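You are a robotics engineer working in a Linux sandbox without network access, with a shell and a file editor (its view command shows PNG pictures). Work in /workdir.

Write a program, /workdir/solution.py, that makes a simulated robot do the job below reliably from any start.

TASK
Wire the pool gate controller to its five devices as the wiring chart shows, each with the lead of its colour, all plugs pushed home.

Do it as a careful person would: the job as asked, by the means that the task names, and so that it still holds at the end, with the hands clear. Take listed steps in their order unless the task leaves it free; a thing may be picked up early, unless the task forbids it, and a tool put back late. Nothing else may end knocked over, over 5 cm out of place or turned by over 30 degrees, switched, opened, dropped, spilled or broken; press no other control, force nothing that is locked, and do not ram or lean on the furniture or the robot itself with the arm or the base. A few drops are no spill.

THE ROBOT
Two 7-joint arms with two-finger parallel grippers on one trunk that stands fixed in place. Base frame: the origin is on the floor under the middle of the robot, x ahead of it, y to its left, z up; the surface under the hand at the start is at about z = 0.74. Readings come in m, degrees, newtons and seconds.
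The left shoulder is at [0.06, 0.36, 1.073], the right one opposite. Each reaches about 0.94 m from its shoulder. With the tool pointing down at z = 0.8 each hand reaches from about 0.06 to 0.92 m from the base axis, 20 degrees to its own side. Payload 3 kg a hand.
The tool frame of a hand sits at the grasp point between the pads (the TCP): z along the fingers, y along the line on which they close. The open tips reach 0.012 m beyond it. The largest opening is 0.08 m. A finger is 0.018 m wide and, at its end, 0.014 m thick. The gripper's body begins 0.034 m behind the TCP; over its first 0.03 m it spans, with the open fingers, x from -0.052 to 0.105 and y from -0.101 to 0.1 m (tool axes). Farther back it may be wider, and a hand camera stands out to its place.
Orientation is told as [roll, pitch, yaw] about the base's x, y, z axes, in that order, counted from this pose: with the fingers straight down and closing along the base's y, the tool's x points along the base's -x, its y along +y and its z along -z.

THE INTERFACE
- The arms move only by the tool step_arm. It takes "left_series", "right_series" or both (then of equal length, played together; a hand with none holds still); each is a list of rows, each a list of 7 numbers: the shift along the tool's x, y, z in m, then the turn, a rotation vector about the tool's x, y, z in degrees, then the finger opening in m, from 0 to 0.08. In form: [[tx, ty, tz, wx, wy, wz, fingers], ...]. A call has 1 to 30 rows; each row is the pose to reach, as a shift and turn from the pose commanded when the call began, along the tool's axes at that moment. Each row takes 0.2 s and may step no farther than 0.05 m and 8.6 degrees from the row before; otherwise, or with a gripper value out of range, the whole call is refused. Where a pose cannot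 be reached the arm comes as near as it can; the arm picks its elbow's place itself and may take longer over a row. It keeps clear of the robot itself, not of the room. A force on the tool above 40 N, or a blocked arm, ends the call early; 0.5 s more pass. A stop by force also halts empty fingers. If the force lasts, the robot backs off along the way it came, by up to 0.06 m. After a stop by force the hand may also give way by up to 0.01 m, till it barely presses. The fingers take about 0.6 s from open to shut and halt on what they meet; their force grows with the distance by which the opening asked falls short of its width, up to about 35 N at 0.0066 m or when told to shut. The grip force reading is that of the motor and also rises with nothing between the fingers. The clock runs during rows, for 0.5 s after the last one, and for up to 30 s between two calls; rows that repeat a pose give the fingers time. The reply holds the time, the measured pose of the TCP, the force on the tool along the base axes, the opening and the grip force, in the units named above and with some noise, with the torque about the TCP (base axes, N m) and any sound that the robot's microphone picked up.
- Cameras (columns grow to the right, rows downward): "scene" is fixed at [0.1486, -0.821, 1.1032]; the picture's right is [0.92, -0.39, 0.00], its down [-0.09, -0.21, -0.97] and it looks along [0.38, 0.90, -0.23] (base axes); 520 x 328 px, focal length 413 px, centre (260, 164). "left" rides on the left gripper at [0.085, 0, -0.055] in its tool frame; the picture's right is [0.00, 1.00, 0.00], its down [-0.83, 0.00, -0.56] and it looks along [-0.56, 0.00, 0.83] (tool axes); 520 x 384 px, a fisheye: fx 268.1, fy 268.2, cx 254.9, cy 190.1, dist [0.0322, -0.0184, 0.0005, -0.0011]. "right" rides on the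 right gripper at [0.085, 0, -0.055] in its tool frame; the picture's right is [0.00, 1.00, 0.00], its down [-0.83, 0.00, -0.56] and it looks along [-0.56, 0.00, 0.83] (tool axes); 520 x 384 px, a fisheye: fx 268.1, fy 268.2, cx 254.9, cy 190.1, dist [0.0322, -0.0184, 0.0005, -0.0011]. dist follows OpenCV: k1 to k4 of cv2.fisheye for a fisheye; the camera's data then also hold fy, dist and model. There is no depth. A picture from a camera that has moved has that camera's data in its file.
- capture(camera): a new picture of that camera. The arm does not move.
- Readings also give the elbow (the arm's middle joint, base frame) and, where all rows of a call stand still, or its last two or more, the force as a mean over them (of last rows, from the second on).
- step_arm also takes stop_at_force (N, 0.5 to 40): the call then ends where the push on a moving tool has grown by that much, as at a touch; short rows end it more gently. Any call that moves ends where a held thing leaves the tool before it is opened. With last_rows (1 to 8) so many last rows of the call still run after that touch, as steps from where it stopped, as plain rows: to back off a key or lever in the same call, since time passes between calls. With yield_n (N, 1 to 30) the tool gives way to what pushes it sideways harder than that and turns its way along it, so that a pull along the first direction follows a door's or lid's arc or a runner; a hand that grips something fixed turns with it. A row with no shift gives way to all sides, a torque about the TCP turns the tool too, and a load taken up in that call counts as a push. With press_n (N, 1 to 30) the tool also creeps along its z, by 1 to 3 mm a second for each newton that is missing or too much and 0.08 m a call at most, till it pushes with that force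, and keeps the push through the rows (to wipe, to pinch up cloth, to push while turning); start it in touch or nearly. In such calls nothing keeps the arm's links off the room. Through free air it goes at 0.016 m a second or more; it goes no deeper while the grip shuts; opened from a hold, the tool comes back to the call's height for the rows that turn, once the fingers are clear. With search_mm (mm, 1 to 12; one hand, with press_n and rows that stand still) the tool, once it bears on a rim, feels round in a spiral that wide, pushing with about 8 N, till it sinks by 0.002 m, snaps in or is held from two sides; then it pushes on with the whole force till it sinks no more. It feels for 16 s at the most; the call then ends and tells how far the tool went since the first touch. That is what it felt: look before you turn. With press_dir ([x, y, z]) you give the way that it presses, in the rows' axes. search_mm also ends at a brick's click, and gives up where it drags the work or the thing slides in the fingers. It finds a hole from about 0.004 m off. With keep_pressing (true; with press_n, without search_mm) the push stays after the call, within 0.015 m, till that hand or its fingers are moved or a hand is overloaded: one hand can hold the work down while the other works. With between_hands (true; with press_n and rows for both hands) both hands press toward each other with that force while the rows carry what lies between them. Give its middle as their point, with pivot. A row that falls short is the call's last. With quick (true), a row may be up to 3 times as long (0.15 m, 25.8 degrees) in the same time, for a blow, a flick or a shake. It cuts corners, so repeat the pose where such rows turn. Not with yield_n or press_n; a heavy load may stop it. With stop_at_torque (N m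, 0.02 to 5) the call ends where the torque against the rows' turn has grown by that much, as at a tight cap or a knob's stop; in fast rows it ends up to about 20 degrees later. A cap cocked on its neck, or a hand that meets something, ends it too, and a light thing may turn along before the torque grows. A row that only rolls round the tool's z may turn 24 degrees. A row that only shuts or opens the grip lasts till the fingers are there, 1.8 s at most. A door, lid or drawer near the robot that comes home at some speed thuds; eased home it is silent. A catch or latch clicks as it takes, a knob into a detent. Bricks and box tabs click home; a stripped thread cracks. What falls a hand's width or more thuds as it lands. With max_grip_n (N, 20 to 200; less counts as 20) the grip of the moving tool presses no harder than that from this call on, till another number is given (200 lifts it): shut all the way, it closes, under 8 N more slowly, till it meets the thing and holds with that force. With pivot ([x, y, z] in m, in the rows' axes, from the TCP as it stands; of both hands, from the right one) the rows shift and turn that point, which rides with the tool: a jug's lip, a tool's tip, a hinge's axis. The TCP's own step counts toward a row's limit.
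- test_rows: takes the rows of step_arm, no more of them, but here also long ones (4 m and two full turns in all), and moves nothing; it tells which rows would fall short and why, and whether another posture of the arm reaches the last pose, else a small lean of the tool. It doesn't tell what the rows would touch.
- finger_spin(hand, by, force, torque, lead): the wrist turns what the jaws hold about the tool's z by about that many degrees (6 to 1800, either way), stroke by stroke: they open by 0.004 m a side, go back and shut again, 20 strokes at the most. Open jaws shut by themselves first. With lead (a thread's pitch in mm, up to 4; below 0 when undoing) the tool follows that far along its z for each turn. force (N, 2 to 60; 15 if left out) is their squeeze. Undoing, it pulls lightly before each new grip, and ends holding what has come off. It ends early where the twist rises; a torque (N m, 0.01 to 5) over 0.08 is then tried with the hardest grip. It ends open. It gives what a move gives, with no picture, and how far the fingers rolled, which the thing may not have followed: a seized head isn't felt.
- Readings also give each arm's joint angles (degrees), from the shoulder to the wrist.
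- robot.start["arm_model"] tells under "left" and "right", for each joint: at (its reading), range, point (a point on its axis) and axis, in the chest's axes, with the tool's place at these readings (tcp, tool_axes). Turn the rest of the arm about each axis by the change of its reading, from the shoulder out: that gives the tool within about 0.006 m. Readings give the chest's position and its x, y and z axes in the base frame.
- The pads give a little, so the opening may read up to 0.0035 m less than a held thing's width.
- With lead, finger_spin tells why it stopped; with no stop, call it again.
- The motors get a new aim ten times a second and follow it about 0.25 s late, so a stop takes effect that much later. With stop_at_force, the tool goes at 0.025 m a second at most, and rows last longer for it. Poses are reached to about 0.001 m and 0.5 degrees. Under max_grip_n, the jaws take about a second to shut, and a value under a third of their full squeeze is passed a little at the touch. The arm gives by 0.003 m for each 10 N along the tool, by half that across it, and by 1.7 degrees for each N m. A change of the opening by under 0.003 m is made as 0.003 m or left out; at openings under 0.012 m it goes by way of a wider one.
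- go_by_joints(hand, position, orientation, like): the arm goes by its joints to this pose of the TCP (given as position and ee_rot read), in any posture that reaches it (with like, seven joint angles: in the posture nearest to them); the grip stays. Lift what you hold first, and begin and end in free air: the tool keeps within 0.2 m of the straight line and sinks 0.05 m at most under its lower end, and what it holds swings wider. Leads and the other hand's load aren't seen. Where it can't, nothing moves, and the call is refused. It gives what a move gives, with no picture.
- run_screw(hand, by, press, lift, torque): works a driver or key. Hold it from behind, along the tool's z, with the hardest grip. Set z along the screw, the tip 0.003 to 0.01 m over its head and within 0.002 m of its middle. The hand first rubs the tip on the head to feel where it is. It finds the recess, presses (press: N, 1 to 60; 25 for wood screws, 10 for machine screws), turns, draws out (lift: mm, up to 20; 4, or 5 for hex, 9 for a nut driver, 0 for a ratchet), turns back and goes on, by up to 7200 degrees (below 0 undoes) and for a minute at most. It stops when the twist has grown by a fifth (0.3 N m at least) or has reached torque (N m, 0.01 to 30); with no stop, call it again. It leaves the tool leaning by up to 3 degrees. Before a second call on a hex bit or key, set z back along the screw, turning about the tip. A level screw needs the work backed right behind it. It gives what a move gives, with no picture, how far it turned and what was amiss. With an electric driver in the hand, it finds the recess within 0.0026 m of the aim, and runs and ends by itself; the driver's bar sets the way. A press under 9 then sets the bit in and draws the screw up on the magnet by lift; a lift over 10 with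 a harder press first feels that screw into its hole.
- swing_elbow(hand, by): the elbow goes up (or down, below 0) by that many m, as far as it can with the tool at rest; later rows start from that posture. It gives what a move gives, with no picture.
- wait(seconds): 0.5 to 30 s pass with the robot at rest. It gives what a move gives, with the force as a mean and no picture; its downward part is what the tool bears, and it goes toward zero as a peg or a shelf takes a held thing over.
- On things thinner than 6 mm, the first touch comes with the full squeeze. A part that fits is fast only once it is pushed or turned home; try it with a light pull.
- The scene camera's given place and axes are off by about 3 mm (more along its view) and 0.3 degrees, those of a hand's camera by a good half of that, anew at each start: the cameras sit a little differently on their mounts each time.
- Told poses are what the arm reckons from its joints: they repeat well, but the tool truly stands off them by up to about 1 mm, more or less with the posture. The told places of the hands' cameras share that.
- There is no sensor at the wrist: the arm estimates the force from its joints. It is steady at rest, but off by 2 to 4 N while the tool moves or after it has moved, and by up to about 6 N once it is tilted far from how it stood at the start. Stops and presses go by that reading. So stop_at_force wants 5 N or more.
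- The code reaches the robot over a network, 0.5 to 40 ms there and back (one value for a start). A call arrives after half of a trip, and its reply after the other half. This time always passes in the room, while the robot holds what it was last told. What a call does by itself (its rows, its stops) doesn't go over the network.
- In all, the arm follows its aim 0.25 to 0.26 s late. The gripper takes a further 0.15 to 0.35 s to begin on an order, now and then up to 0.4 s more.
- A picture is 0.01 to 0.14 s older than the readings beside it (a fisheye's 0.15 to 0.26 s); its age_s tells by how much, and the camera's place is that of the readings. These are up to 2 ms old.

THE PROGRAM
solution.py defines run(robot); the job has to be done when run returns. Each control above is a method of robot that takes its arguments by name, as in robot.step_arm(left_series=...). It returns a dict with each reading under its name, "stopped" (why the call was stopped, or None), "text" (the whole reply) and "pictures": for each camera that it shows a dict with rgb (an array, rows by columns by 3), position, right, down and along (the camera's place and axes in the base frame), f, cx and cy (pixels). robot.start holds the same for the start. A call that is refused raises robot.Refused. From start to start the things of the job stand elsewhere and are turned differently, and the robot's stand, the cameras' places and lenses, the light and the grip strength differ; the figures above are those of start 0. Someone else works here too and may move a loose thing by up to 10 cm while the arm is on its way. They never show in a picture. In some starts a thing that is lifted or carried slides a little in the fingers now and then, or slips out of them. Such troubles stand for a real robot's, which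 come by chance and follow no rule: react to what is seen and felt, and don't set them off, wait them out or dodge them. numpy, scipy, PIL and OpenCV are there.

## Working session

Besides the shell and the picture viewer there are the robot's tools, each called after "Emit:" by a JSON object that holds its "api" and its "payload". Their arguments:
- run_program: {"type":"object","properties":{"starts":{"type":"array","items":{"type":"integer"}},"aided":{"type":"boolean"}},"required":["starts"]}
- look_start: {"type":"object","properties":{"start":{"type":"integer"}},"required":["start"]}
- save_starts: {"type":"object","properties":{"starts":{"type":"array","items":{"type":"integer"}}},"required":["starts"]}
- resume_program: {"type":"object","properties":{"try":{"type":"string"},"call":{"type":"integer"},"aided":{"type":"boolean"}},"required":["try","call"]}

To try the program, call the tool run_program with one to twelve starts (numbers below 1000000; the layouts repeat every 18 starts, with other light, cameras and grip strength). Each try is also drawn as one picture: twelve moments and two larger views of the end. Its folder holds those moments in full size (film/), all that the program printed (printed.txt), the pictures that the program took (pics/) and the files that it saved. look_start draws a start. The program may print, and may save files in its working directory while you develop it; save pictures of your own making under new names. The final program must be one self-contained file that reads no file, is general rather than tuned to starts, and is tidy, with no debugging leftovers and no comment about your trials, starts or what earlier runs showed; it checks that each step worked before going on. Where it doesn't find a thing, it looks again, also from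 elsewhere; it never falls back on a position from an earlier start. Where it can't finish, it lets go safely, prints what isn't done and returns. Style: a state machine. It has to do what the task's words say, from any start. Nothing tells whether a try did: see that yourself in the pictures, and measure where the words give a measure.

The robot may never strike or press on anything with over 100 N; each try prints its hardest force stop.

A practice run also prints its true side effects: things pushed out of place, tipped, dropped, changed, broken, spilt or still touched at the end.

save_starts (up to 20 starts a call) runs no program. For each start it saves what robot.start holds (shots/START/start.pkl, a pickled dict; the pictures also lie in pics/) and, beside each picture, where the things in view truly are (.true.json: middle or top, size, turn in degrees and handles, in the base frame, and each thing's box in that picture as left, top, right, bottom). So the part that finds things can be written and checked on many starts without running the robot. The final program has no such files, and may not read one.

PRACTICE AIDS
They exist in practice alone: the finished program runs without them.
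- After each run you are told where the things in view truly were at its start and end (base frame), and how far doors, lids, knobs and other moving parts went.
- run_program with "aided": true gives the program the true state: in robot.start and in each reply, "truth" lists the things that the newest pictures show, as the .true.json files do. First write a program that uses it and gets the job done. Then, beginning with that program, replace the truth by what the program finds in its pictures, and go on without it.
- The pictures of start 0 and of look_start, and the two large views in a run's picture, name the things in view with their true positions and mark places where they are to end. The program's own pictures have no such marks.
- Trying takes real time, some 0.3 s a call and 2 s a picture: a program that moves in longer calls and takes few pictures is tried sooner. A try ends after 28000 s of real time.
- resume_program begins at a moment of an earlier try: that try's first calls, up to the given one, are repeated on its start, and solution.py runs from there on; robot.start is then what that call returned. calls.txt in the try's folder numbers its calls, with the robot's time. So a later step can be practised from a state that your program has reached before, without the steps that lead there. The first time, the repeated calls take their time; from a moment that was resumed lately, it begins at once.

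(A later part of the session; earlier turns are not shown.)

View /workdir/v/scene0.png

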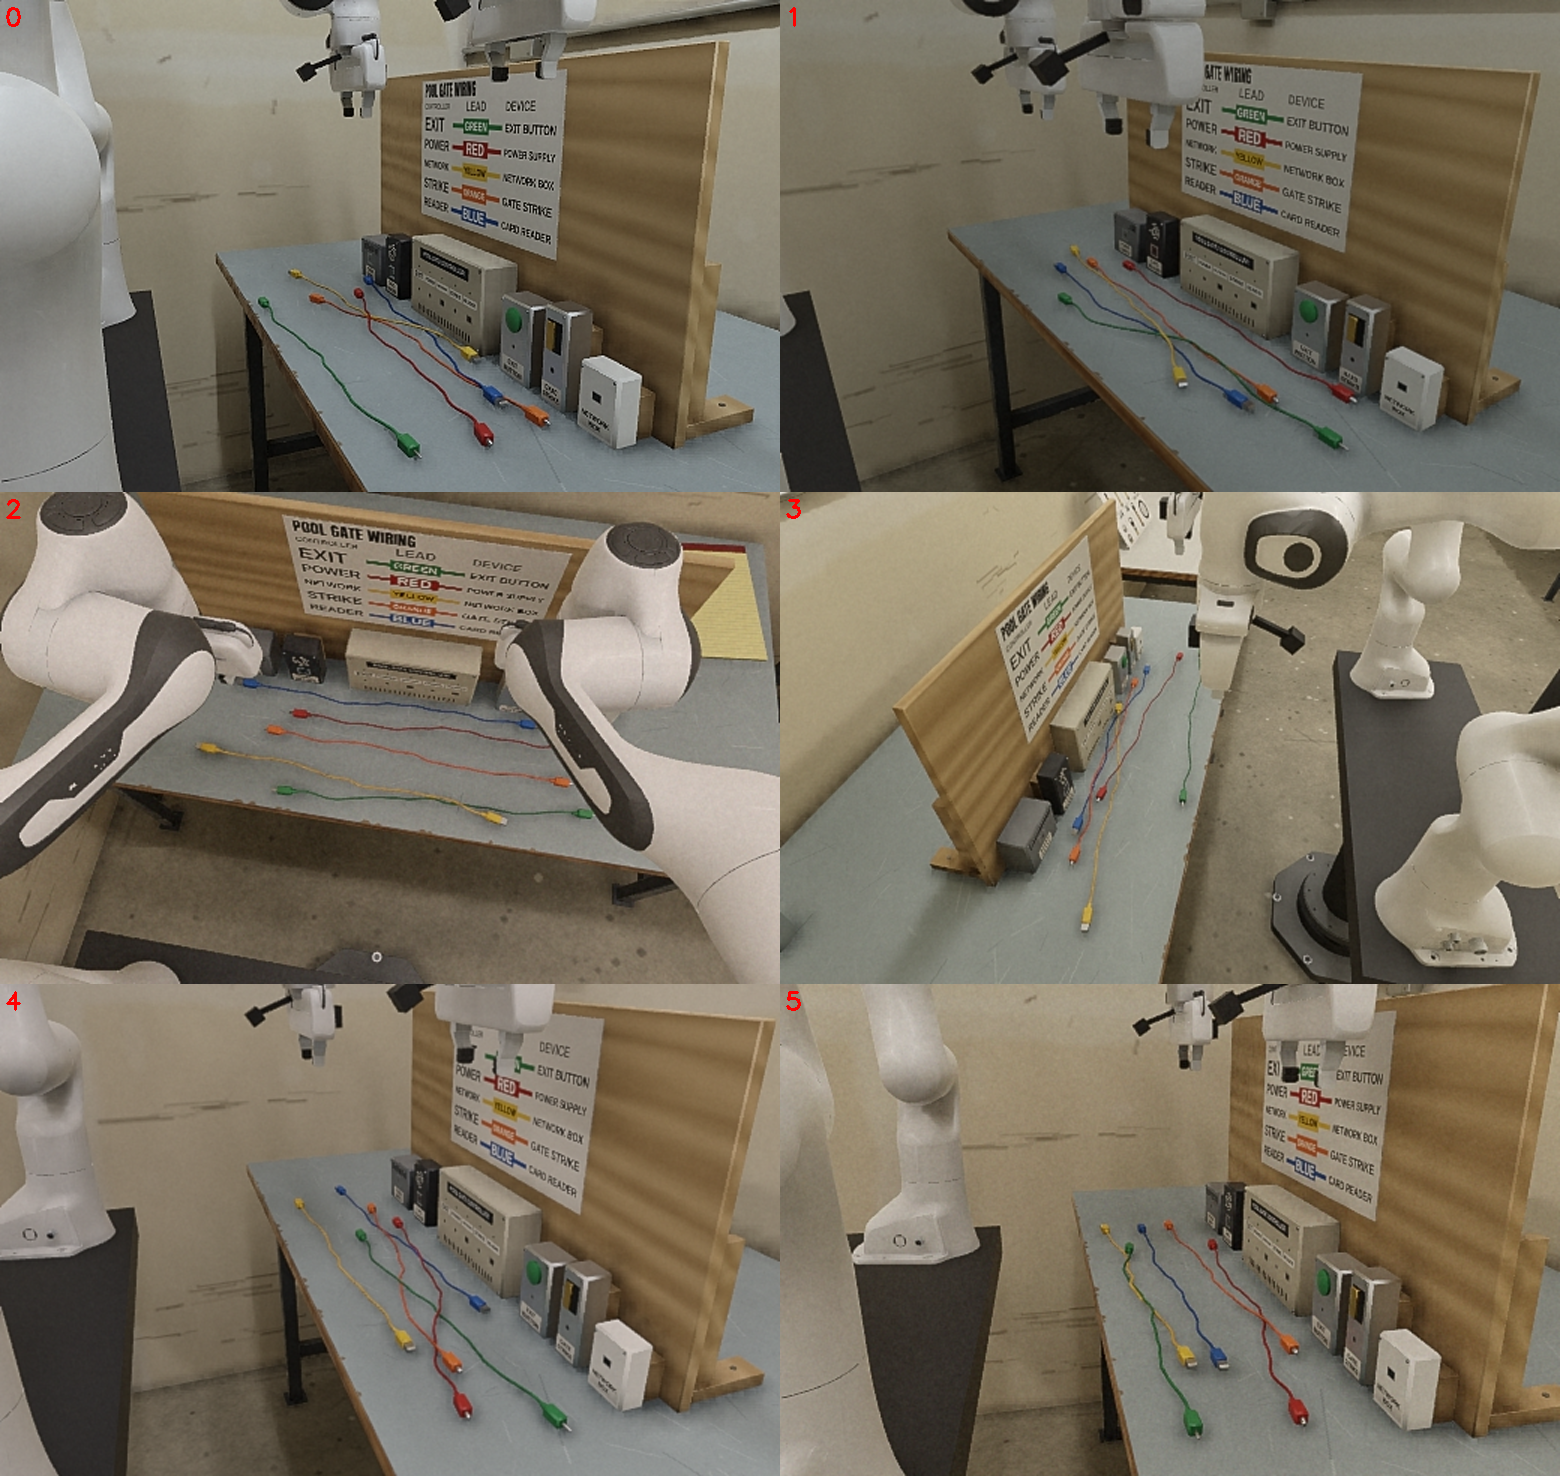

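View /workdir/v/scene1.png

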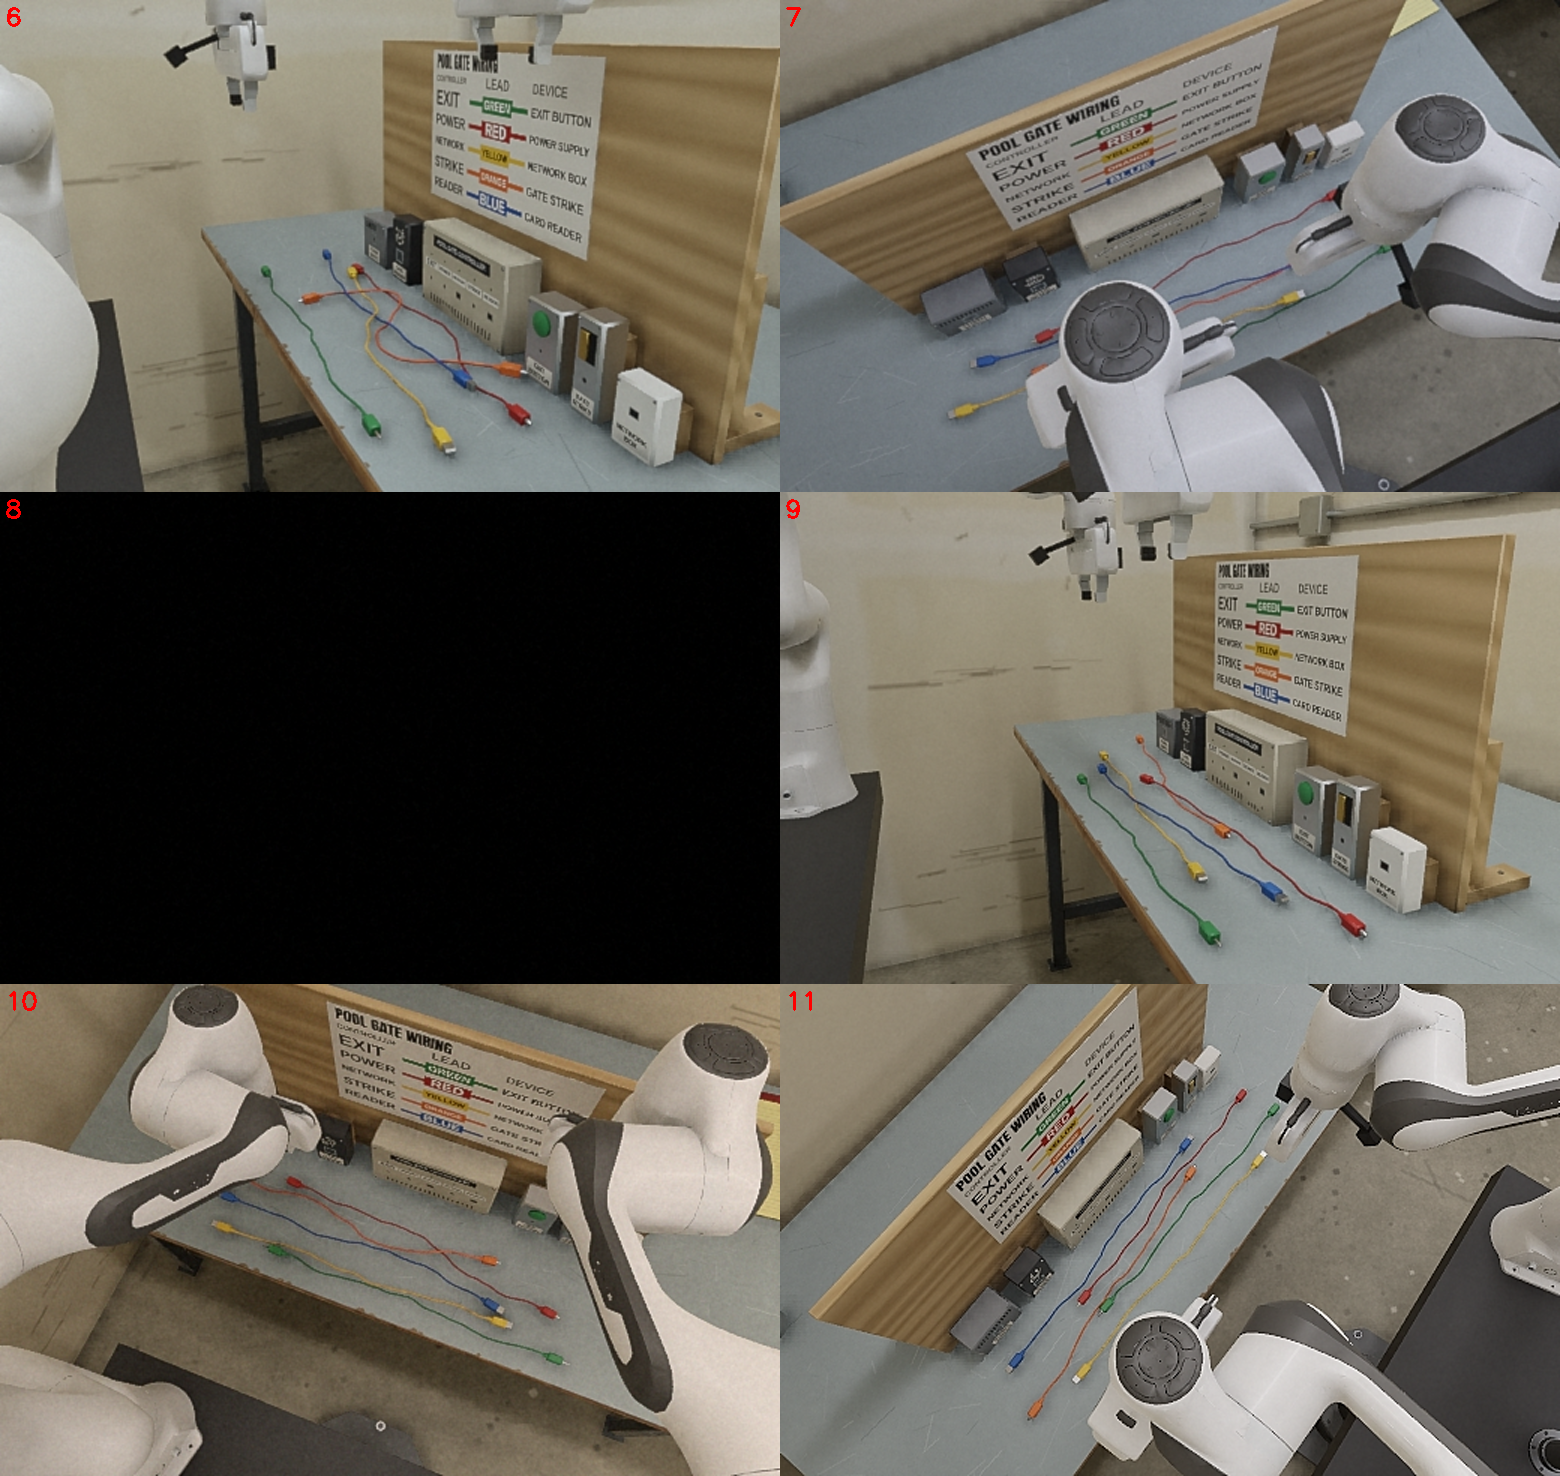

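View /workdir/v/scene2.png

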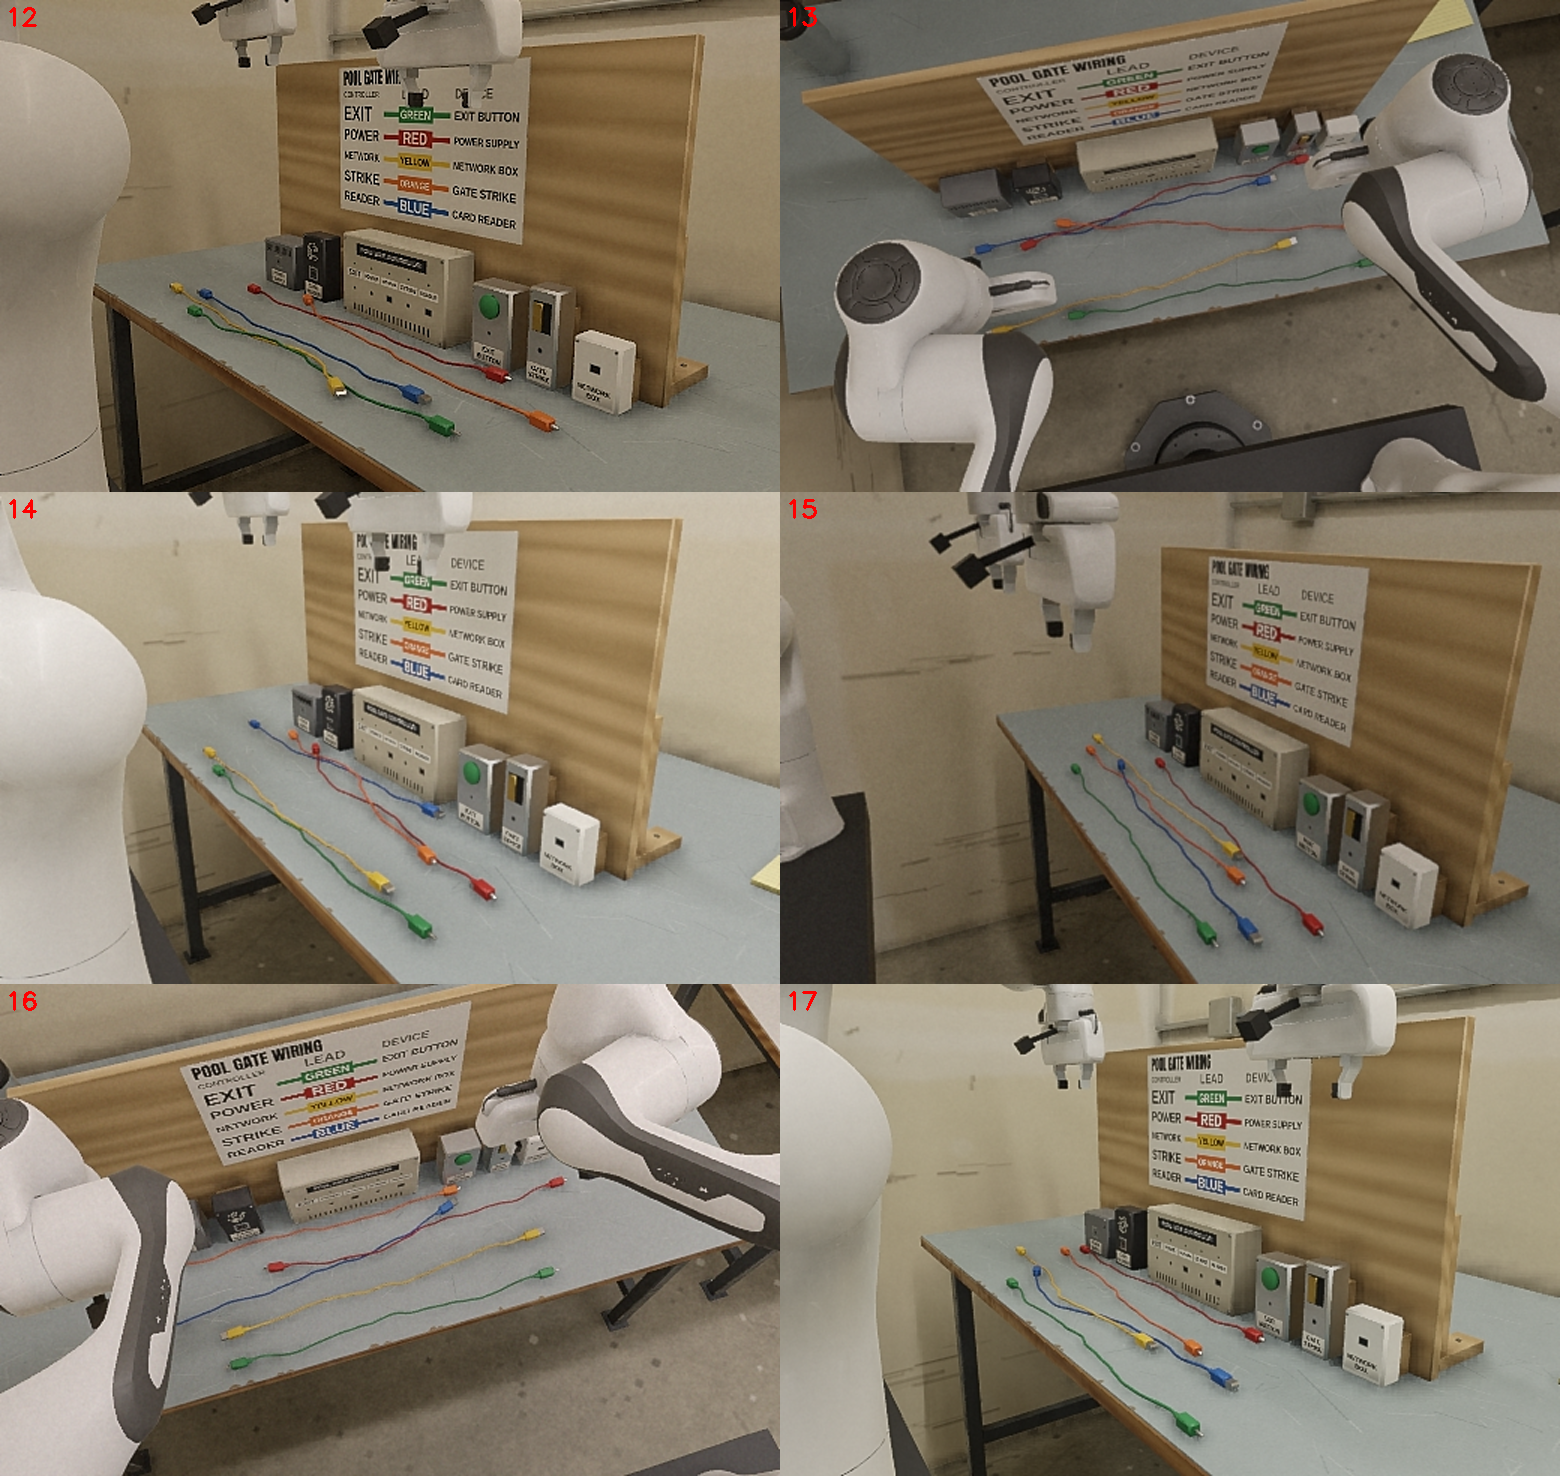

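```bash
cd /workdir; python3 -c "
import json,pickle,numpy as np
for i in range(18):
    th={}
    for c in ['scene','left','right']:
        for t in json.load(open(f'shots/{i}/pics/000_{c}.true.json'))['things']:
            th[(t['name'],tuple(t['centre']))]=t
    s=pickle.load(open(f'shots/{i}/start.pkl','rb'))
    print('---',i,s['left_position'],s['left_ee_rot'],s['right_position'],s['right_ee_rot'],s['chest position'],s['arm_model']['left']['point'][0], s['pictures']['left']['f'],s['pictures']['right']['f'])
    print('; '.join(f\"{t['name'][:3]} {t['centre']} {t.get('yaw')} {t.get('tilt')}\" if 'plug' in t['name'] else t['name'] for k,t in sorted(th.items()) if 'lead' not in t['name']))
"
python3 -c "
import pickle, numpy as np, cv2
ims=[]
for i in [0,1,6,8,10,16]:
    s=pickle.load(open(f'shots/{i}/start.pkl','rb'))
    for cam in ['left','right']:
        im=s['pictures'][cam]['rgb'][::-1,::-1,::-1].copy()
        cv2.putText(im,str(i),(5,25),0,0.8,(0,0,255),2)
        ims.append(im)
cv2.imwrite(f'v/a.png',np.vstack([np.hstack(ims[j:j+4]) for j in (0,4,8)]))
"
```

```text
--- 0 [0.5338, 0.2589, 1.1015] [-0.1, 0.0, 0.2] [0.5731, -0.1974, 1.1505] [0.0, 0.0, -0.1] [0.0001, -0.0001, 1.0729] [0.06, 0.36, 0.0] 268.1 268.1
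blu [0.548, -0.204, 0.748] 178.0 90; blu [0.593, 0.368, 0.747] -5.0 90; gre [0.356, 0.304, 0.747] 4.0 90; gre [0.399, -0.271, 0.747] -176.0 90; ora [0.455, 0.285, 0.747] 24.0 90; ora [0.567, -0.269, 0.747] -174.0 90; red [0.486, -0.281, 0.747] 170.0 90; red [0.542, 0.286, 0.747] -7.0 90; yel [0.464, 0.479, 0.747] 16.0 90; yel [0.587, -0.074, 0.747] 178.0 90
--- 1 [0.5656, 0.3122, 1.069] [0.0, 0.0, 0.0] [0.4769, -0.1996, 1.1088] [0.1, 0.0, 0.0] [0.0001, 0.0002, 1.0729] [0.06, 0.36, 0.0] 268.1 268.1
blu [0.603, 0.333, 0.747] 0.0 90; blu [0.608, -0.237, 0.747] -176.0 90; gre [0.547, 0.189, 0.747] 6.0 90; gre [0.649, -0.362, 0.747] -177.0 90; ora [0.649, -0.246, 0.747] 178.0 90; ora [0.67, 0.325, 0.747] -3.0 90; red [0.726, 0.27, 0.747] 1.0 90; red [0.734, -0.301, 0.747] -179.0 90; yel [0.573, -0.148, 0.747] 157.0 90; yel [0.671, 0.414, 0.747] -13.0 90
--- 2 [0.4929, 0.2638, 1.1681] [0.0, 0.0, 0.0] [0.5924, -0.2199, 1.103] [0.0, 0.0, 0.0] [-0.0002, 0.0, 1.0729] [0.06, 0.36, 0.0] 268.1 268.1
blu [0.679, 0.33, 0.747] 0.0 90; blu [0.682, -0.245, 0.747] -180.0 90; gre [0.467, 0.208, 0.747] 5.0 90; gre [0.516, -0.366, 0.747] -175.0 90; ora [0.572, -0.318, 0.747] 179.0 90; ora [0.586, 0.254, 0.747] -1.0 90; red [0.63, 0.212, 0.747] 2.0 90; red [0.649, -0.36, 0.747] -178.0 90; yel [0.479, -0.197, 0.748] 169.0 89; yel [0.528, 0.375, 0.747] -4.0 90
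--- 3 [0.4537, 0.2497, 1.124] [0.0, 0.0, 0.0] [0.6007, -0.1861, 1.1516] [0.0, 0.1, 0.0] [-0.0001, 0.0001, 1.0731] [0.06, 0.36, 0.0] 268.1 268.1
blu [0.716, 0.318, 0.747] 3.0 90; blu [0.717, -0.252, 0.747] -173.0 90; gre [0.518, 0.199, 0.747] 6.0 90; gre [0.577, -0.374, 0.747] -174.0 90; ora [0.696, 0.387, 0.747] 3.0 90; ora [0.734, -0.18, 0.747] -179.0 90; red [0.636, -0.34, 0.747] 174.0 90; red [0.695, 0.228, 0.748] -5.0 89; yel [0.629, 0.5, 0.747] 10.0 90; yel [0.743, -0.061, 0.75] -166.0 87
--- 4 [0.5049, 0.2276, 1.0721] [0.0, 0.0, 0.0] [0.5966, -0.2313, 1.1213] [0.0, -0.1, 0.1] [0.0001, -0.0002, 1.0729] [0.06, 0.36, 0.0] 268.1 268.1
blu [0.602, 0.436, 0.747] 6.0 90; blu [0.661, -0.136, 0.747] -174.0 90; gre [0.571, 0.176, 0.747] 1.0 90; gre [0.628, -0.396, 0.747] -174.0 90; ora [0.562, -0.26, 0.747] -175.0 90; ora [0.633, 0.302, 0.748] -8.0 89; red [0.538, -0.343, 0.747] 174.0 90; red [0.657, 0.21, 0.747] -3.0 90; yel [0.496, 0.381, 0.747] 3.0 90; yel [0.521, -0.193, 0.747] -177.0 90
--- 5 [0.5478, 0.3593, 1.0832] [0.0, -0.1, 0.1] [0.5467, -0.1954, 1.0872] [-0.1, 0.1, 0.0] [-0.0, -0.0, 1.0732] [0.06, 0.36, 0.0] 268.1 268.1
blu [0.456, 0.393, 0.747] 0.0 90; blu [0.46, -0.182, 0.747] -180.0 90; gre [0.397, -0.31, 0.747] 179.0 90; gre [0.411, 0.264, 0.749] -8.0 90; ora [0.516, 0.405, 0.747] 3.0 90; ora [0.559, -0.165, 0.748] -177.0 89; red [0.511, -0.31, 0.747] 174.0 90; red [0.572, 0.256, 0.747] -6.0 90; yel [0.38, 0.401, 0.747] 5.0 90; yel [0.422, -0.17, 0.747] -174.0 90
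--- 6 [0.3802, 0.3559, 1.083] [0.0, 0.1, 0.1] [0.5725, -0.0804, 1.164] [0.0, 0.1, 0.0] [-0.0002, 0.0002, 1.073] [0.06, 0.36, 0.0] 268.1 268.1
blu [0.566, -0.018, 0.747] -177.0 90; blu [0.577, 0.552, 0.747] 33.0 90; gre [0.414, -0.069, 0.747] 178.0 90; gre [0.437, 0.507, 0.747] -2.0 90; ora [0.472, 0.336, 0.747] 100.0 90; ora [0.638, -0.021, 0.748] -136.0 89; red [0.583, -0.119, 0.747] -179.0 90; red [0.602, 0.444, 0.747] 5.0 90; yel [0.475, -0.127, 0.747] 173.0 90; yel [0.584, 0.427, 0.747] -11.0 90
--- 7 [0.4257, 0.2929, 1.1618] [0.0, 0.0, 0.0] [0.4845, -0.0268, 1.0865] [0.0, 0.0, 0.0] [-0.0, -0.0001, 1.0729] [0.06, 0.36, 0.0] 268.1 268.1
blu [0.559, -0.074, 0.747] 169.0 90; blu [0.64, 0.496, 0.747] -12.0 90; gre [0.471, 0.354, 0.747] 5.0 90; gre [0.524, -0.219, 0.747] -175.0 90; ora [0.566, -0.153, 0.747] 175.0 90; ora [0.584, 0.418, 0.747] -2.0 90; red [0.636, 0.391, 0.747] 2.0 90; red [0.651, -0.18, 0.747] -178.0 90; yel [0.515, -0.016, 0.747] 174.0 90; yel [0.579, 0.555, 0.747] -6.0 90
--- 8 [0.5805, 0.1707, 1.1237] [-0.1, 0.1, -0.1] [0.4889, -0.194, 1.1324] [0.0, 0.0, 0.0] [0.0, 0.0001, 1.073] [0.06, 0.36, 0.0] 268.1 268.1
blu [0.556, -0.287, 0.747] -180.0 90; blu [0.556, 0.288, 0.747] 0.0 90; gre [0.476, -0.332, 0.747] 179.0 90; gre [0.485, 0.244, 0.747] -1.0 90; ora [0.598, 0.319, 0.747] 5.0 90; ora [0.652, -0.25, 0.748] -171.0 89; red [0.616, -0.459, 0.747] 176.0 90; red [0.658, 0.111, 0.747] 0.0 90; yel [0.611, -0.163, 0.747] 140.0 90; yel [0.633, 0.389, 0.747] 1.0 90
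--- 9 [0.561, 0.2396, 1.0978] [0.0, 0.0, 0.0] [0.5401, -0.1451, 1.1595] [0.0, 0.0, 0.0] [0.0, -0.0001, 1.0729] [0.06, 0.36, 0.0] 268.1 268.1
blu [0.586, 0.31, 0.747] -5.0 90; blu [0.639, -0.262, 0.747] -175.0 90; gre [0.527, -0.313, 0.747] 180.0 90; gre [0.531, 0.263, 0.747] 0.0 90; ora [0.668, -0.07, 0.747] -177.0 90; ora [0.735, 0.494, 0.747] -10.0 90; red [0.646, 0.209, 0.748] 18.0 89; red [0.684, -0.36, 0.747] 179.0 90; yel [0.574, -0.176, 0.747] 176.0 90; yel [0.616, 0.396, 0.747] -3.0 90
--- 10 [0.5198, 0.2957, 1.0646] [0.0, 0.0, 0.0] [0.5681, -0.1959, 1.1643] [0.0, 0.0, 0.1] [0.0, -0.0, 1.073] [0.06, 0.36, 0.0] 268.1 268.1
blu [0.481, -0.14, 0.747] 169.0 90; blu [0.503, 0.433, 0.747] 0.0 90; gre [0.427, -0.281, 0.747] 179.0 90; gre [0.433, 0.295, 0.747] -1.0 90; ora [0.55, 0.453, 0.747] 1.0 90; ora [0.565, -0.108, 0.748] -173.0 90; red [0.507, -0.245, 0.747] 173.0 90; red [0.581, 0.319, 0.747] -3.0 90; yel [0.44, 0.411, 0.747] 2.0 90; yel [0.456, -0.164, 0.747] -178.0 90
--- 11 [0.4876, 0.3325, 1.1283] [-0.1, -0.1, 0.0] [0.5403, -0.1028, 1.0905] [0.0, 0.0, 0.1] [0.0, 0.0001, 1.073] [0.06, 0.36, 0.0] 268.1 268.1
blu [0.751, 0.463, 0.747] 1.0 90; blu [0.758, -0.112, 0.747] -179.0 90; gre [0.649, -0.301, 0.747] 177.0 90; gre [0.677, 0.274, 0.747] -2.0 90; ora [0.663, 0.508, 0.747] 5.0 90; ora [0.71, -0.061, 0.747] -175.0 90; red [0.723, 0.286, 0.747] 1.0 90; red [0.728, -0.285, 0.747] -179.0 90; yel [0.607, -0.173, 0.747] 177.0 90; yel [0.634, 0.401, 0.747] -3.0 90
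--- 12 [0.5813, 0.2121, 1.1668] [0.0, 0.0, 0.1] [0.5517, -0.2635, 1.103] [0.0, 0.0, 0.1] [0.0001, -0.0001, 1.0729] [0.06, 0.36, 0.0] 268.1 268.1
blu [0.507, -0.271, 0.747] -180.0 90; blu [0.507, 0.304, 0.747] 0.0 90; gre [0.446, 0.219, 0.747] 4.0 90; gre [0.475, -0.353, 0.747] -178.0 90; ora [0.57, -0.415, 0.747] 177.0 90; ora [0.632, 0.15, 0.748] -23.0 89; red [0.593, 0.275, 0.747] 0.0 90; red [0.632, -0.295, 0.747] -176.0 90; yel [0.447, -0.192, 0.748] 160.0 90; yel [0.483, 0.375, 0.747] -2.0 90
--- 13 [0.4727, 0.2533, 1.1121] [0.0, 0.0, 0.0] [0.5595, -0.2927, 1.0801] [0.0, 0.1, 0.1] [0.0, -0.0001, 1.073] [0.06, 0.36, 0.0] 268.1 268.1
blu [0.634, 0.351, 0.747] 4.0 90; blu [0.664, -0.221, 0.747] -177.0 90; gre [0.463, -0.381, 0.747] 179.0 90; gre [0.472, 0.194, 0.747] -1.0 90; ora [0.538, -0.373, 0.747] 168.0 90; ora [0.655, 0.185, 0.748] -16.0 88; red [0.625, 0.261, 0.748] 12.0 89; red [0.692, -0.304, 0.747] -176.0 90; yel [0.471, 0.34, 0.747] 6.0 90; yel [0.531, -0.231, 0.747] -174.0 90
--- 14 [0.4824, 0.2218, 1.1444] [0.0, 0.0, 0.1] [0.4886, -0.1998, 1.1206] [0.0, 0.0, 0.1] [-0.0001, 0.0001, 1.073] [0.06, 0.36, 0.0] 268.1 268.1
blu [0.53, 0.429, 0.747] 1.0 90; blu [0.584, -0.143, 0.747] -175.0 90; gre [0.37, 0.207, 0.747] 3.0 90; gre [0.396, -0.368, 0.747] -177.0 90; ora [0.496, -0.247, 0.747] 172.0 90; ora [0.568, 0.311, 0.747] -12.0 90; red [0.503, -0.352, 0.747] 175.0 90; red [0.567, 0.208, 0.747] -22.0 90; yel [0.387, 0.307, 0.747] 2.0 90; yel [0.407, -0.268, 0.747] -178.0 90
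--- 15 [0.4281, 0.3786, 1.1165] [0.0, 0.0, 0.0] [0.4078, -0.0481, 1.0979] [0.0, 0.0, 0.0] [0.0, 0.0, 1.0731] [0.06, 0.36, 0.0] 268.1 268.1
blu [0.575, -0.174, 0.747] 175.0 90; blu [0.638, 0.397, 0.748] -17.0 89; gre [0.527, -0.16, 0.747] 178.0 90; gre [0.547, 0.416, 0.747] -2.0 90; ora [0.61, 0.505, 0.747] -1.0 90; ora [0.625, -0.066, 0.747] -179.0 90; red [0.651, -0.2, 0.747] 174.0 90; red [0.713, 0.368, 0.747] -6.0 90; yel [0.65, 0.571, 0.747] 1.0 90; yel [0.657, -0.004, 0.747] -179.0 90
--- 16 [0.57, 0.3812, 1.124] [0.0, 0.0, 0.2] [0.5774, -0.181, 1.1422] [0.0, -0.1, 0.0] [-0.0001, 0.0001, 1.0732] [0.06, 0.36, 0.0] 268.1 268.1
blu [0.617, 0.45, 0.747] 8.0 90; blu [0.706, -0.117, 0.747] -162.0 90; gre [0.52, 0.326, 0.747] 0.0 90; gre [0.524, -0.25, 0.747] -180.0 90; ora [0.733, 0.436, 0.747] 1.0 90; ora [0.738, -0.135, 0.747] -179.0 90; red [0.678, 0.225, 0.747] -7.0 90; red [0.695, -0.342, 0.747] -177.0 90; yel [0.576, 0.321, 0.747] 3.0 90; yel [0.604, -0.253, 0.747] -177.0 90
--- 17 [0.586, 0.323, 1.1047] [0.0, 0.0, 0.0] [0.6253, -0.2463, 1.0949] [0.0, 0.0, 0.0] [-0.0, -0.0001, 1.073] [0.06, 0.36, 0.0] 268.1 268.1
blu [0.493, 0.323, 0.747] -24.0 90; blu [0.505, -0.237, 0.747] 180.0 90; gre [0.408, -0.3, 0.747] 178.0 90; gre [0.425, 0.276, 0.747] -2.0 90; ora [0.528, -0.144, 0.747] 173.0 90; ora [0.599, 0.423, 0.747] -7.0 90; red [0.626, -0.158, 0.747] 178.0 90; red [0.642, 0.413, 0.747] -2.0 90; yel [0.485, -0.088, 0.747] 180.0 90; yel [0.521, 0.482, 0.747] -5.0 90
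```

View /workdir/v/a.png

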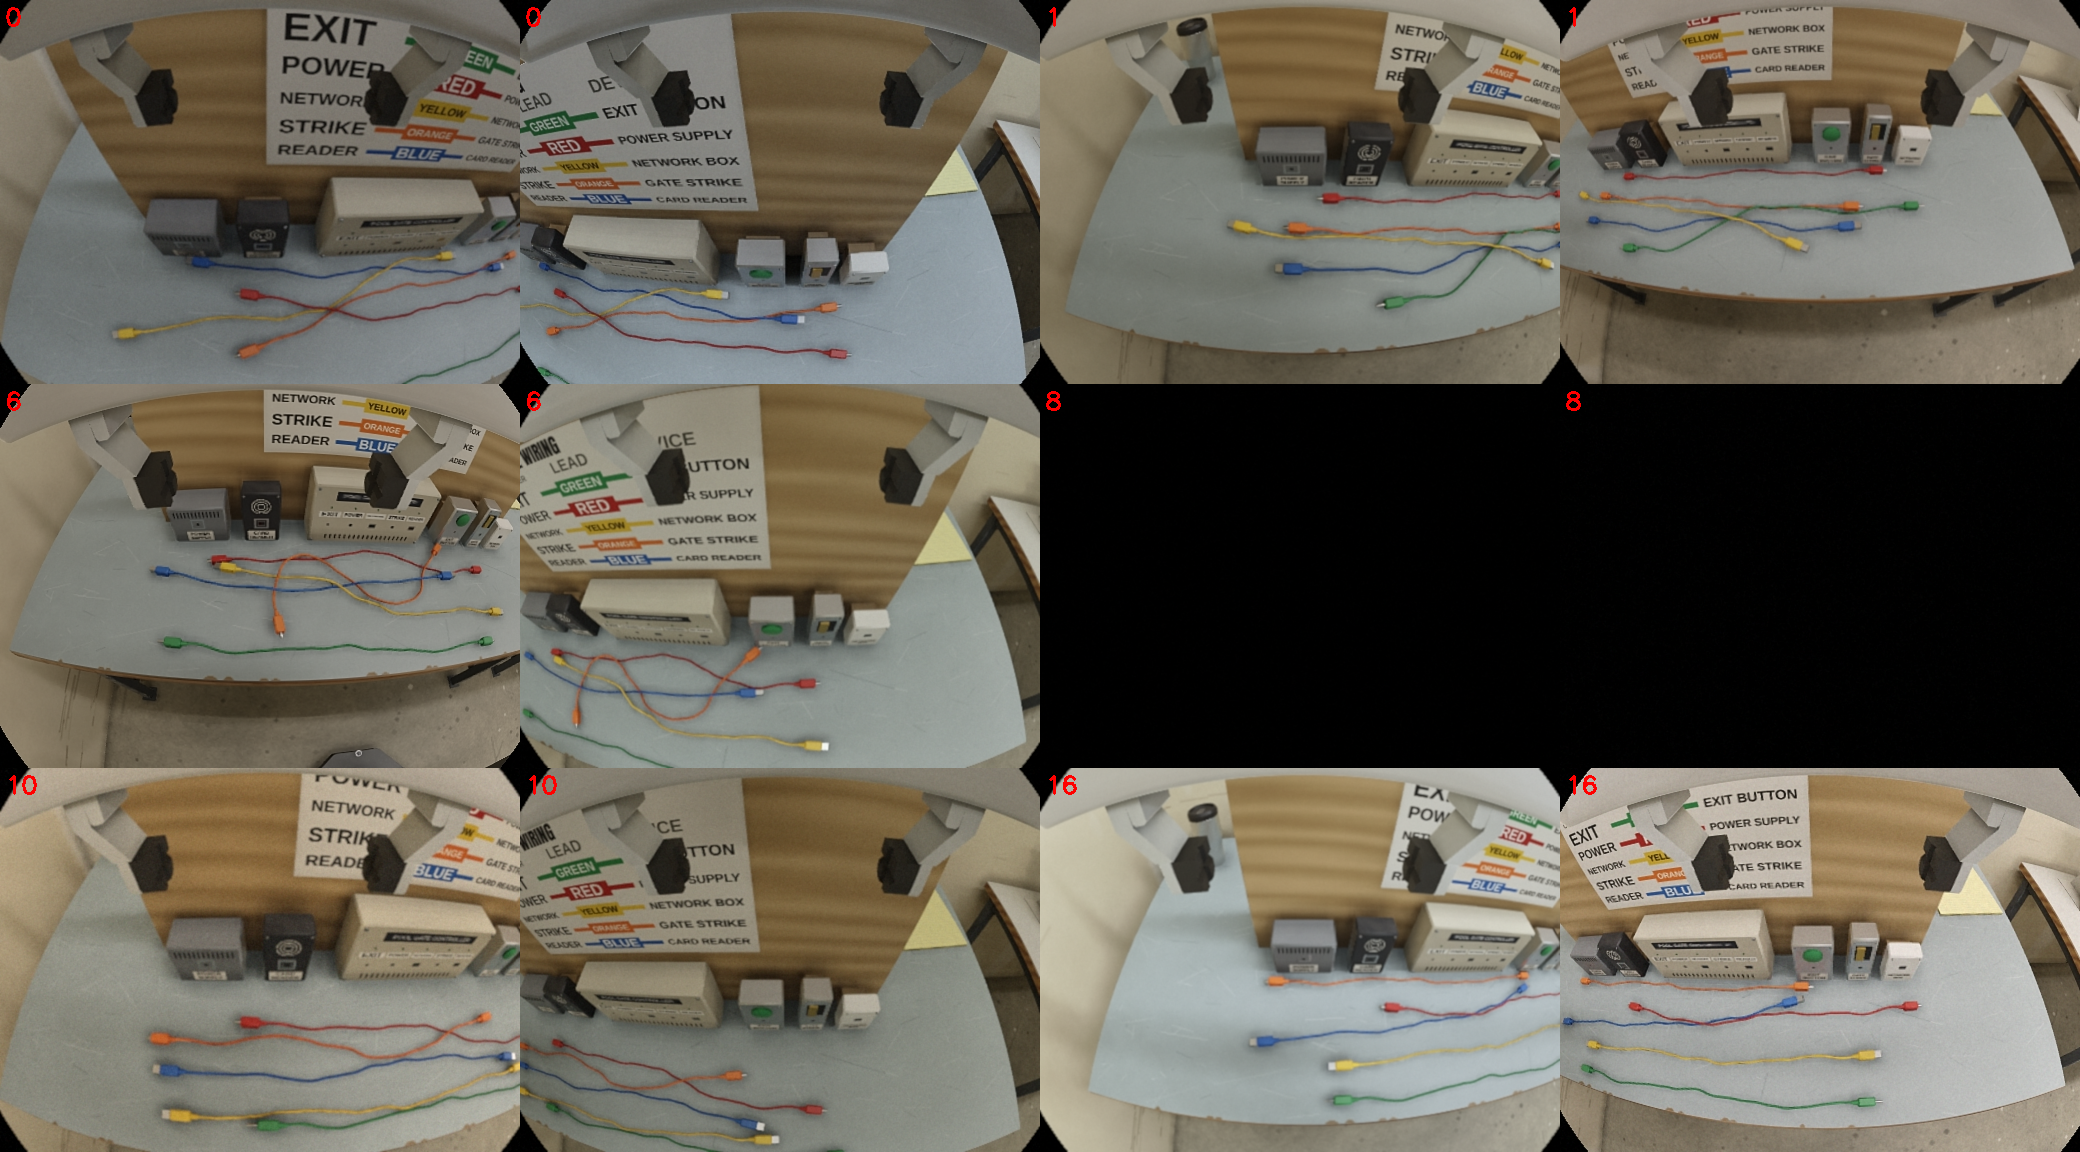

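```bash
cd /workdir; cat > lib0.py <<'EOF'
import numpy as np, cv2, pickle, time
from scipy.spatial.transform import Rotation as Rot
R0=np.diag([-1.,1,-1])
def rot(r): return Rot.from_euler('xyz',r,degrees=True).as_matrix()@R0
def tool(pitch=0,yaw=0,flip=False):
    R=Rot.from_euler('z',yaw,degrees=True).as_matrix()@Rot.from_euler('y',-pitch,degrees=True).as_matrix()@R0
    return R@np.diag([-1.,-1,1]) if flip else R
class B:
    def __init__(s,robot):
        s.r=robot; s.last=robot.start; s.g={h:robot.start[h+'_grip_width'] for h in ('left','right')}; s.n=0
    def pose(s,h): return np.array(s.last[h+'_position']),rot(s.last[h+'_ee_rot'])
    def go(s,h,p,R=None,g=None,step=0.04,**kw):
        for it in range(4):
            p0,Ra=s.pose(h)
            if R is None: R=Ra
            if g is not None: s.g[h]=g
            d=Ra.T@(np.array(p)-p0); w=Rot.from_matrix(Ra.T@R).as_rotvec(degrees=True)
            n=int(max(1,np.ceil(np.linalg.norm(d)/step),np.ceil(np.linalg.norm(w)/8)))
            rows=[[*map(float,d*k/n),*map(float,w*k/n),s.g[h]] for k in range(1,n+1)]
            t=time.time()
            s.last=s.r.step_arm(**{h+'_series':rows[:30]},**kw)
            print(h,'go',np.round(p,3),'->',s.last[h+'_position'],s.last[h+'_ee_rot'],s.last['stopped'],s.last[h+'_joint angles'],list(s.last.get('pictures',{})),round(time.time()-t,2))
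            if n<=30: break
        return s.last
    def snap(s,cam,name=None):
        r=s.r.capture(camera=cam); p=r['pictures'][cam]
        pickle.dump(dict(pic=dict(p),read={k:v for k,v in r.items() if k!='pictures'}),open(f'{name or s.n}.pkl','wb')); s.n+=1
        return p
EOF
cat lib0.py > solution.py; cat >> solution.py <<'EOF'
def run(robot):
    b=B(robot)
    print([m for m in dir(robot) if not m.startswith('_')])
    b.go('right',[0.45,-0.35,1.05],tool(0,0))
    print(b.last['text'])
    print(b.last.keys())
    b.go('left',[0.5,0.1,0.95],tool(0,0)); b.snap('left','a0')
    print(b.last['text'])
    b.go('left',[0.52,0.05,0.87],tool(25,0)); b.snap('left','a1')
    b.go('left',[0.58,0.05,0.84],tool(30,0)); b.snap('left','a2')
    b.go('left',[0.58,0.3,0.84],tool(30,0)); b.snap('left','a3')
    b.go('left',[0.464,0.479,0.80],tool(0,0)); b.snap('left','a4')
    b.go('left',[0.464,0.479,0.77],tool(0,0)); b.snap('left','a5')
    b.go('left',[0.45,0.2,0.95],tool(0,0)); 
    b.go('right',[0.5,-0.2,0.9],tool(0,0)); b.snap('right','b0')
    b.go('right',[0.58,-0.2,0.84],tool(30,0)); b.snap('right','b1')
    b.go('right',[0.548,-0.204,0.78],tool(0,0)); b.snap('right','b2')
    b.go('right',[0.45,-0.1,0.92],tool(0,0));
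    b.go('right',[0.45,-0.05,1.0],tool(56,90)); b.snap('right','b3'); b.snap('scene','s')
EOF
```

```text
(no output)
```

Emit:
{"api": "run_program", "payload": {"starts": [0], "aided": true}}

```text
start 0: the program ran to its end; ended at 26 s after 24 calls; force stops 0; side effects: none; picture: runs/002_start0/film.png
truly, at the start (base frame, m): blue gate lead middle [0.571, 0.082, 0.743]; blue plug middle [0.593, 0.368, 0.747], turned -5.0 degrees; blue plug middle [0.548, -0.204, 0.748], turned 178.0 degrees; red gate lead middle [0.504, 0.004, 0.744]; red plug middle [0.542, 0.286, 0.747], turned -7.0 degrees; red plug middle [0.486, -0.281, 0.747], turned 170.0 degrees; green gate lead middle [0.377, 0.016, 0.743]; green plug middle [0.356, 0.304, 0.747], turned 4.0 degrees; green plug middle [0.399, -0.271, 0.747], turned -176.0 degrees; orange gate lead middle [0.53, 0.013, 0.743]; orange plug middle [0.455, 0.285, 0.747], turned 24.0 degrees; orange plug middle [0.567, -0.269, 0.747], turned -174.0 degrees; yellow gate lead middle [0.529, 0.202, 0.744]; yellow plug middle [0.464, 0.479, 0.747], turned 16.0 degrees; yellow plug middle [0.587, -0.074, 0.747], turned 178.0 degrees
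truly, at the end (base frame, m): blue gate lead middle [0.571, 0.082, 0.743]; blue plug middle [0.593, 0.368, 0.747], turned -5.0 degrees; blue plug middle [0.548, -0.204, 0.748], turned 178.0 degrees; red gate lead middle [0.504, 0.004, 0.744]; red plug middle [0.542, 0.286, 0.747], turned -7.0 degrees; red plug middle [0.486, -0.281, 0.747], turned 170.0 degrees; green gate lead middle [0.377, 0.016, 0.743]; green plug middle [0.356, 0.304, 0.747], turned 4.0 degrees; green plug middle [0.399, -0.271, 0.747], turned -176.0 degrees; orange gate lead middle [0.53, 0.013, 0.743]; orange plug middle [0.455, 0.285, 0.747], turned 24.0 degrees; orange plug middle [0.567, -0.269, 0.747], turned -174.0 degrees; yellow gate lead middle [0.529, 0.202, 0.744]; yellow plug middle [0.464, 0.479, 0.747], turned 16.0 degrees; yellow plug middle [0.587, -0.074, 0.747], turned 178.0 degrees
t_torque', 'right_grip_width', 'right_grip_force', 'right_joint angles', 'right_elbow', "right joints allow a turn about the tool's z of", 'chest position', 'chest axes', 'truth', 'pictures'])
left go [0.5  0.1  0.95] -> [0.5003, 0.1006, 0.9503] [-0.1, 0.0, 0.2] None [14.5, 3.7, 16.0, 133.8, -1.4, 42.7, 31.7] [] 1.39
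clock: 4.2
left_position: [0.5003, 0.1006, 0.9503]
left_ee_rot: [-0.1, 0.0, 0.2]
left_force: [-0.8, -0.6, -1.2]
left_ft_torque: [0.09, -0.18, 0.01]
left_grip_width: 0.08
left_grip_force: 0.1
left_joint angles: [14.5, 3.7, 16.0, 133.8, -1.4, 42.7, 31.7]
left_elbow: [0.151, 0.313, 1.383]
right_position: [0.4497, -0.3501, 1.0501]
right_ee_rot: [0.0, 0.0, 0.0]
right_force: [1.7, 1.6, -0.4]
right_ft_torque: [-0.27, 0.21, 0.11]
right_grip_width: 0.08
right_grip_force: 0.0
right_joint angles: [5.6, -26.5, -4.0, 148.7, -2.0, 57.8, 3.2]
right_elbow: [-0.0061, -0.372, 1.393]
left joints allow a turn about the tool's z of: [240.0, -80.0]
chest position: [0.0001, -0.0001, 1.0729]
chest axes: [[1.0, 0.0, 0.0], [0.0, 1.0, 0.0], [0.0, 0.0, 1.0]]
left go [0.52 0.05 0.87] -> [0.5194, 0.0495, 0.8702] [0.3, -25.0, -0.3] None [31.3, 17.0, -0.2, 133.8, -59.6, 14.8, 87.3] [] 0.88
left go [0.58 0.05 0.84] -> [0.5798, 0.0506, 0.8399] [-0.2, -29.9, 0.0] None [34.1, 27.4, -7.2, 122.7, -72.5, 10.9, 98.3] [] 0.68
left go [0.58 0.3  0.84] -> [0.58, 0.2979, 0.84] [0.0, -30.0, -0.1] None [-9.6, 22.0, 8.0, 129.1, -121.8, 1.7, 118.3] [] 1.77
left go [0.464 0.479 0.8  ] -> [0.4644, 0.4798, 0.7999] [-0.1, -0.2, 0.0] None [-56.9, 18.5, 33.5, 149.5, -34.4, 17.7, 8.3] [] 1.72
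left go [0.464 0.479 0.77 ] -> [0.463, 0.4793, 0.7698] [0.1, 0.2, 0.0] None [-50.2, 23.6, 25.4, 147.3, -42.2, 15.1, 14.6] [] 0.83
left go [0.45 0.2  0.95] -> [0.4506, 0.2006, 0.9495] [0.1, 0.0, 0.1] None [-36.6, -19.8, 60.7, 149.4, 25.2, 43.5, 3.9] [] 1.83
right go [ 0.5 -0.2  0.9] -> [0.5, -0.1996, 0.8997] [-0.1, 0.2, -0.1] None [13.3, 3.6, 6.7, 143.2, -0.9, 33.4, 20.8] [] 1.03
right go [ 0.58 -0.2   0.84] -> [0.5794, -0.2009, 0.8405] [0.3, -29.9, -0.1] None [57.3, 30.3, -47.0, 138.9, -49.9, -15.8, 72.1] [] 0.89
right go [ 0.548 -0.204  0.78 ] -> [0.5485, -0.2031, 0.7806] [-0.1, -0.5, 0.2] None [-4.0, 28.3, 18.7, 132.5, -24.6, 21.8, 35.3] [] 0.94
right go [ 0.45 -0.1   0.92] -> [0.4511, -0.1005, 0.919] [0.0, 0.0, -0.1] None [-2.0, 1.3, 35.5, 142.8, -1.4, 36.1, 34.6] [] 0.95
right go [ 0.45 -0.05  1.  ] -> [0.4508, -0.0493, 1.0011] [0.2, -56.1, 89.9] None [11.9, -6.4, 15.4, 144.9, 84.8, 49.3, -127.9] [] 2.38
```

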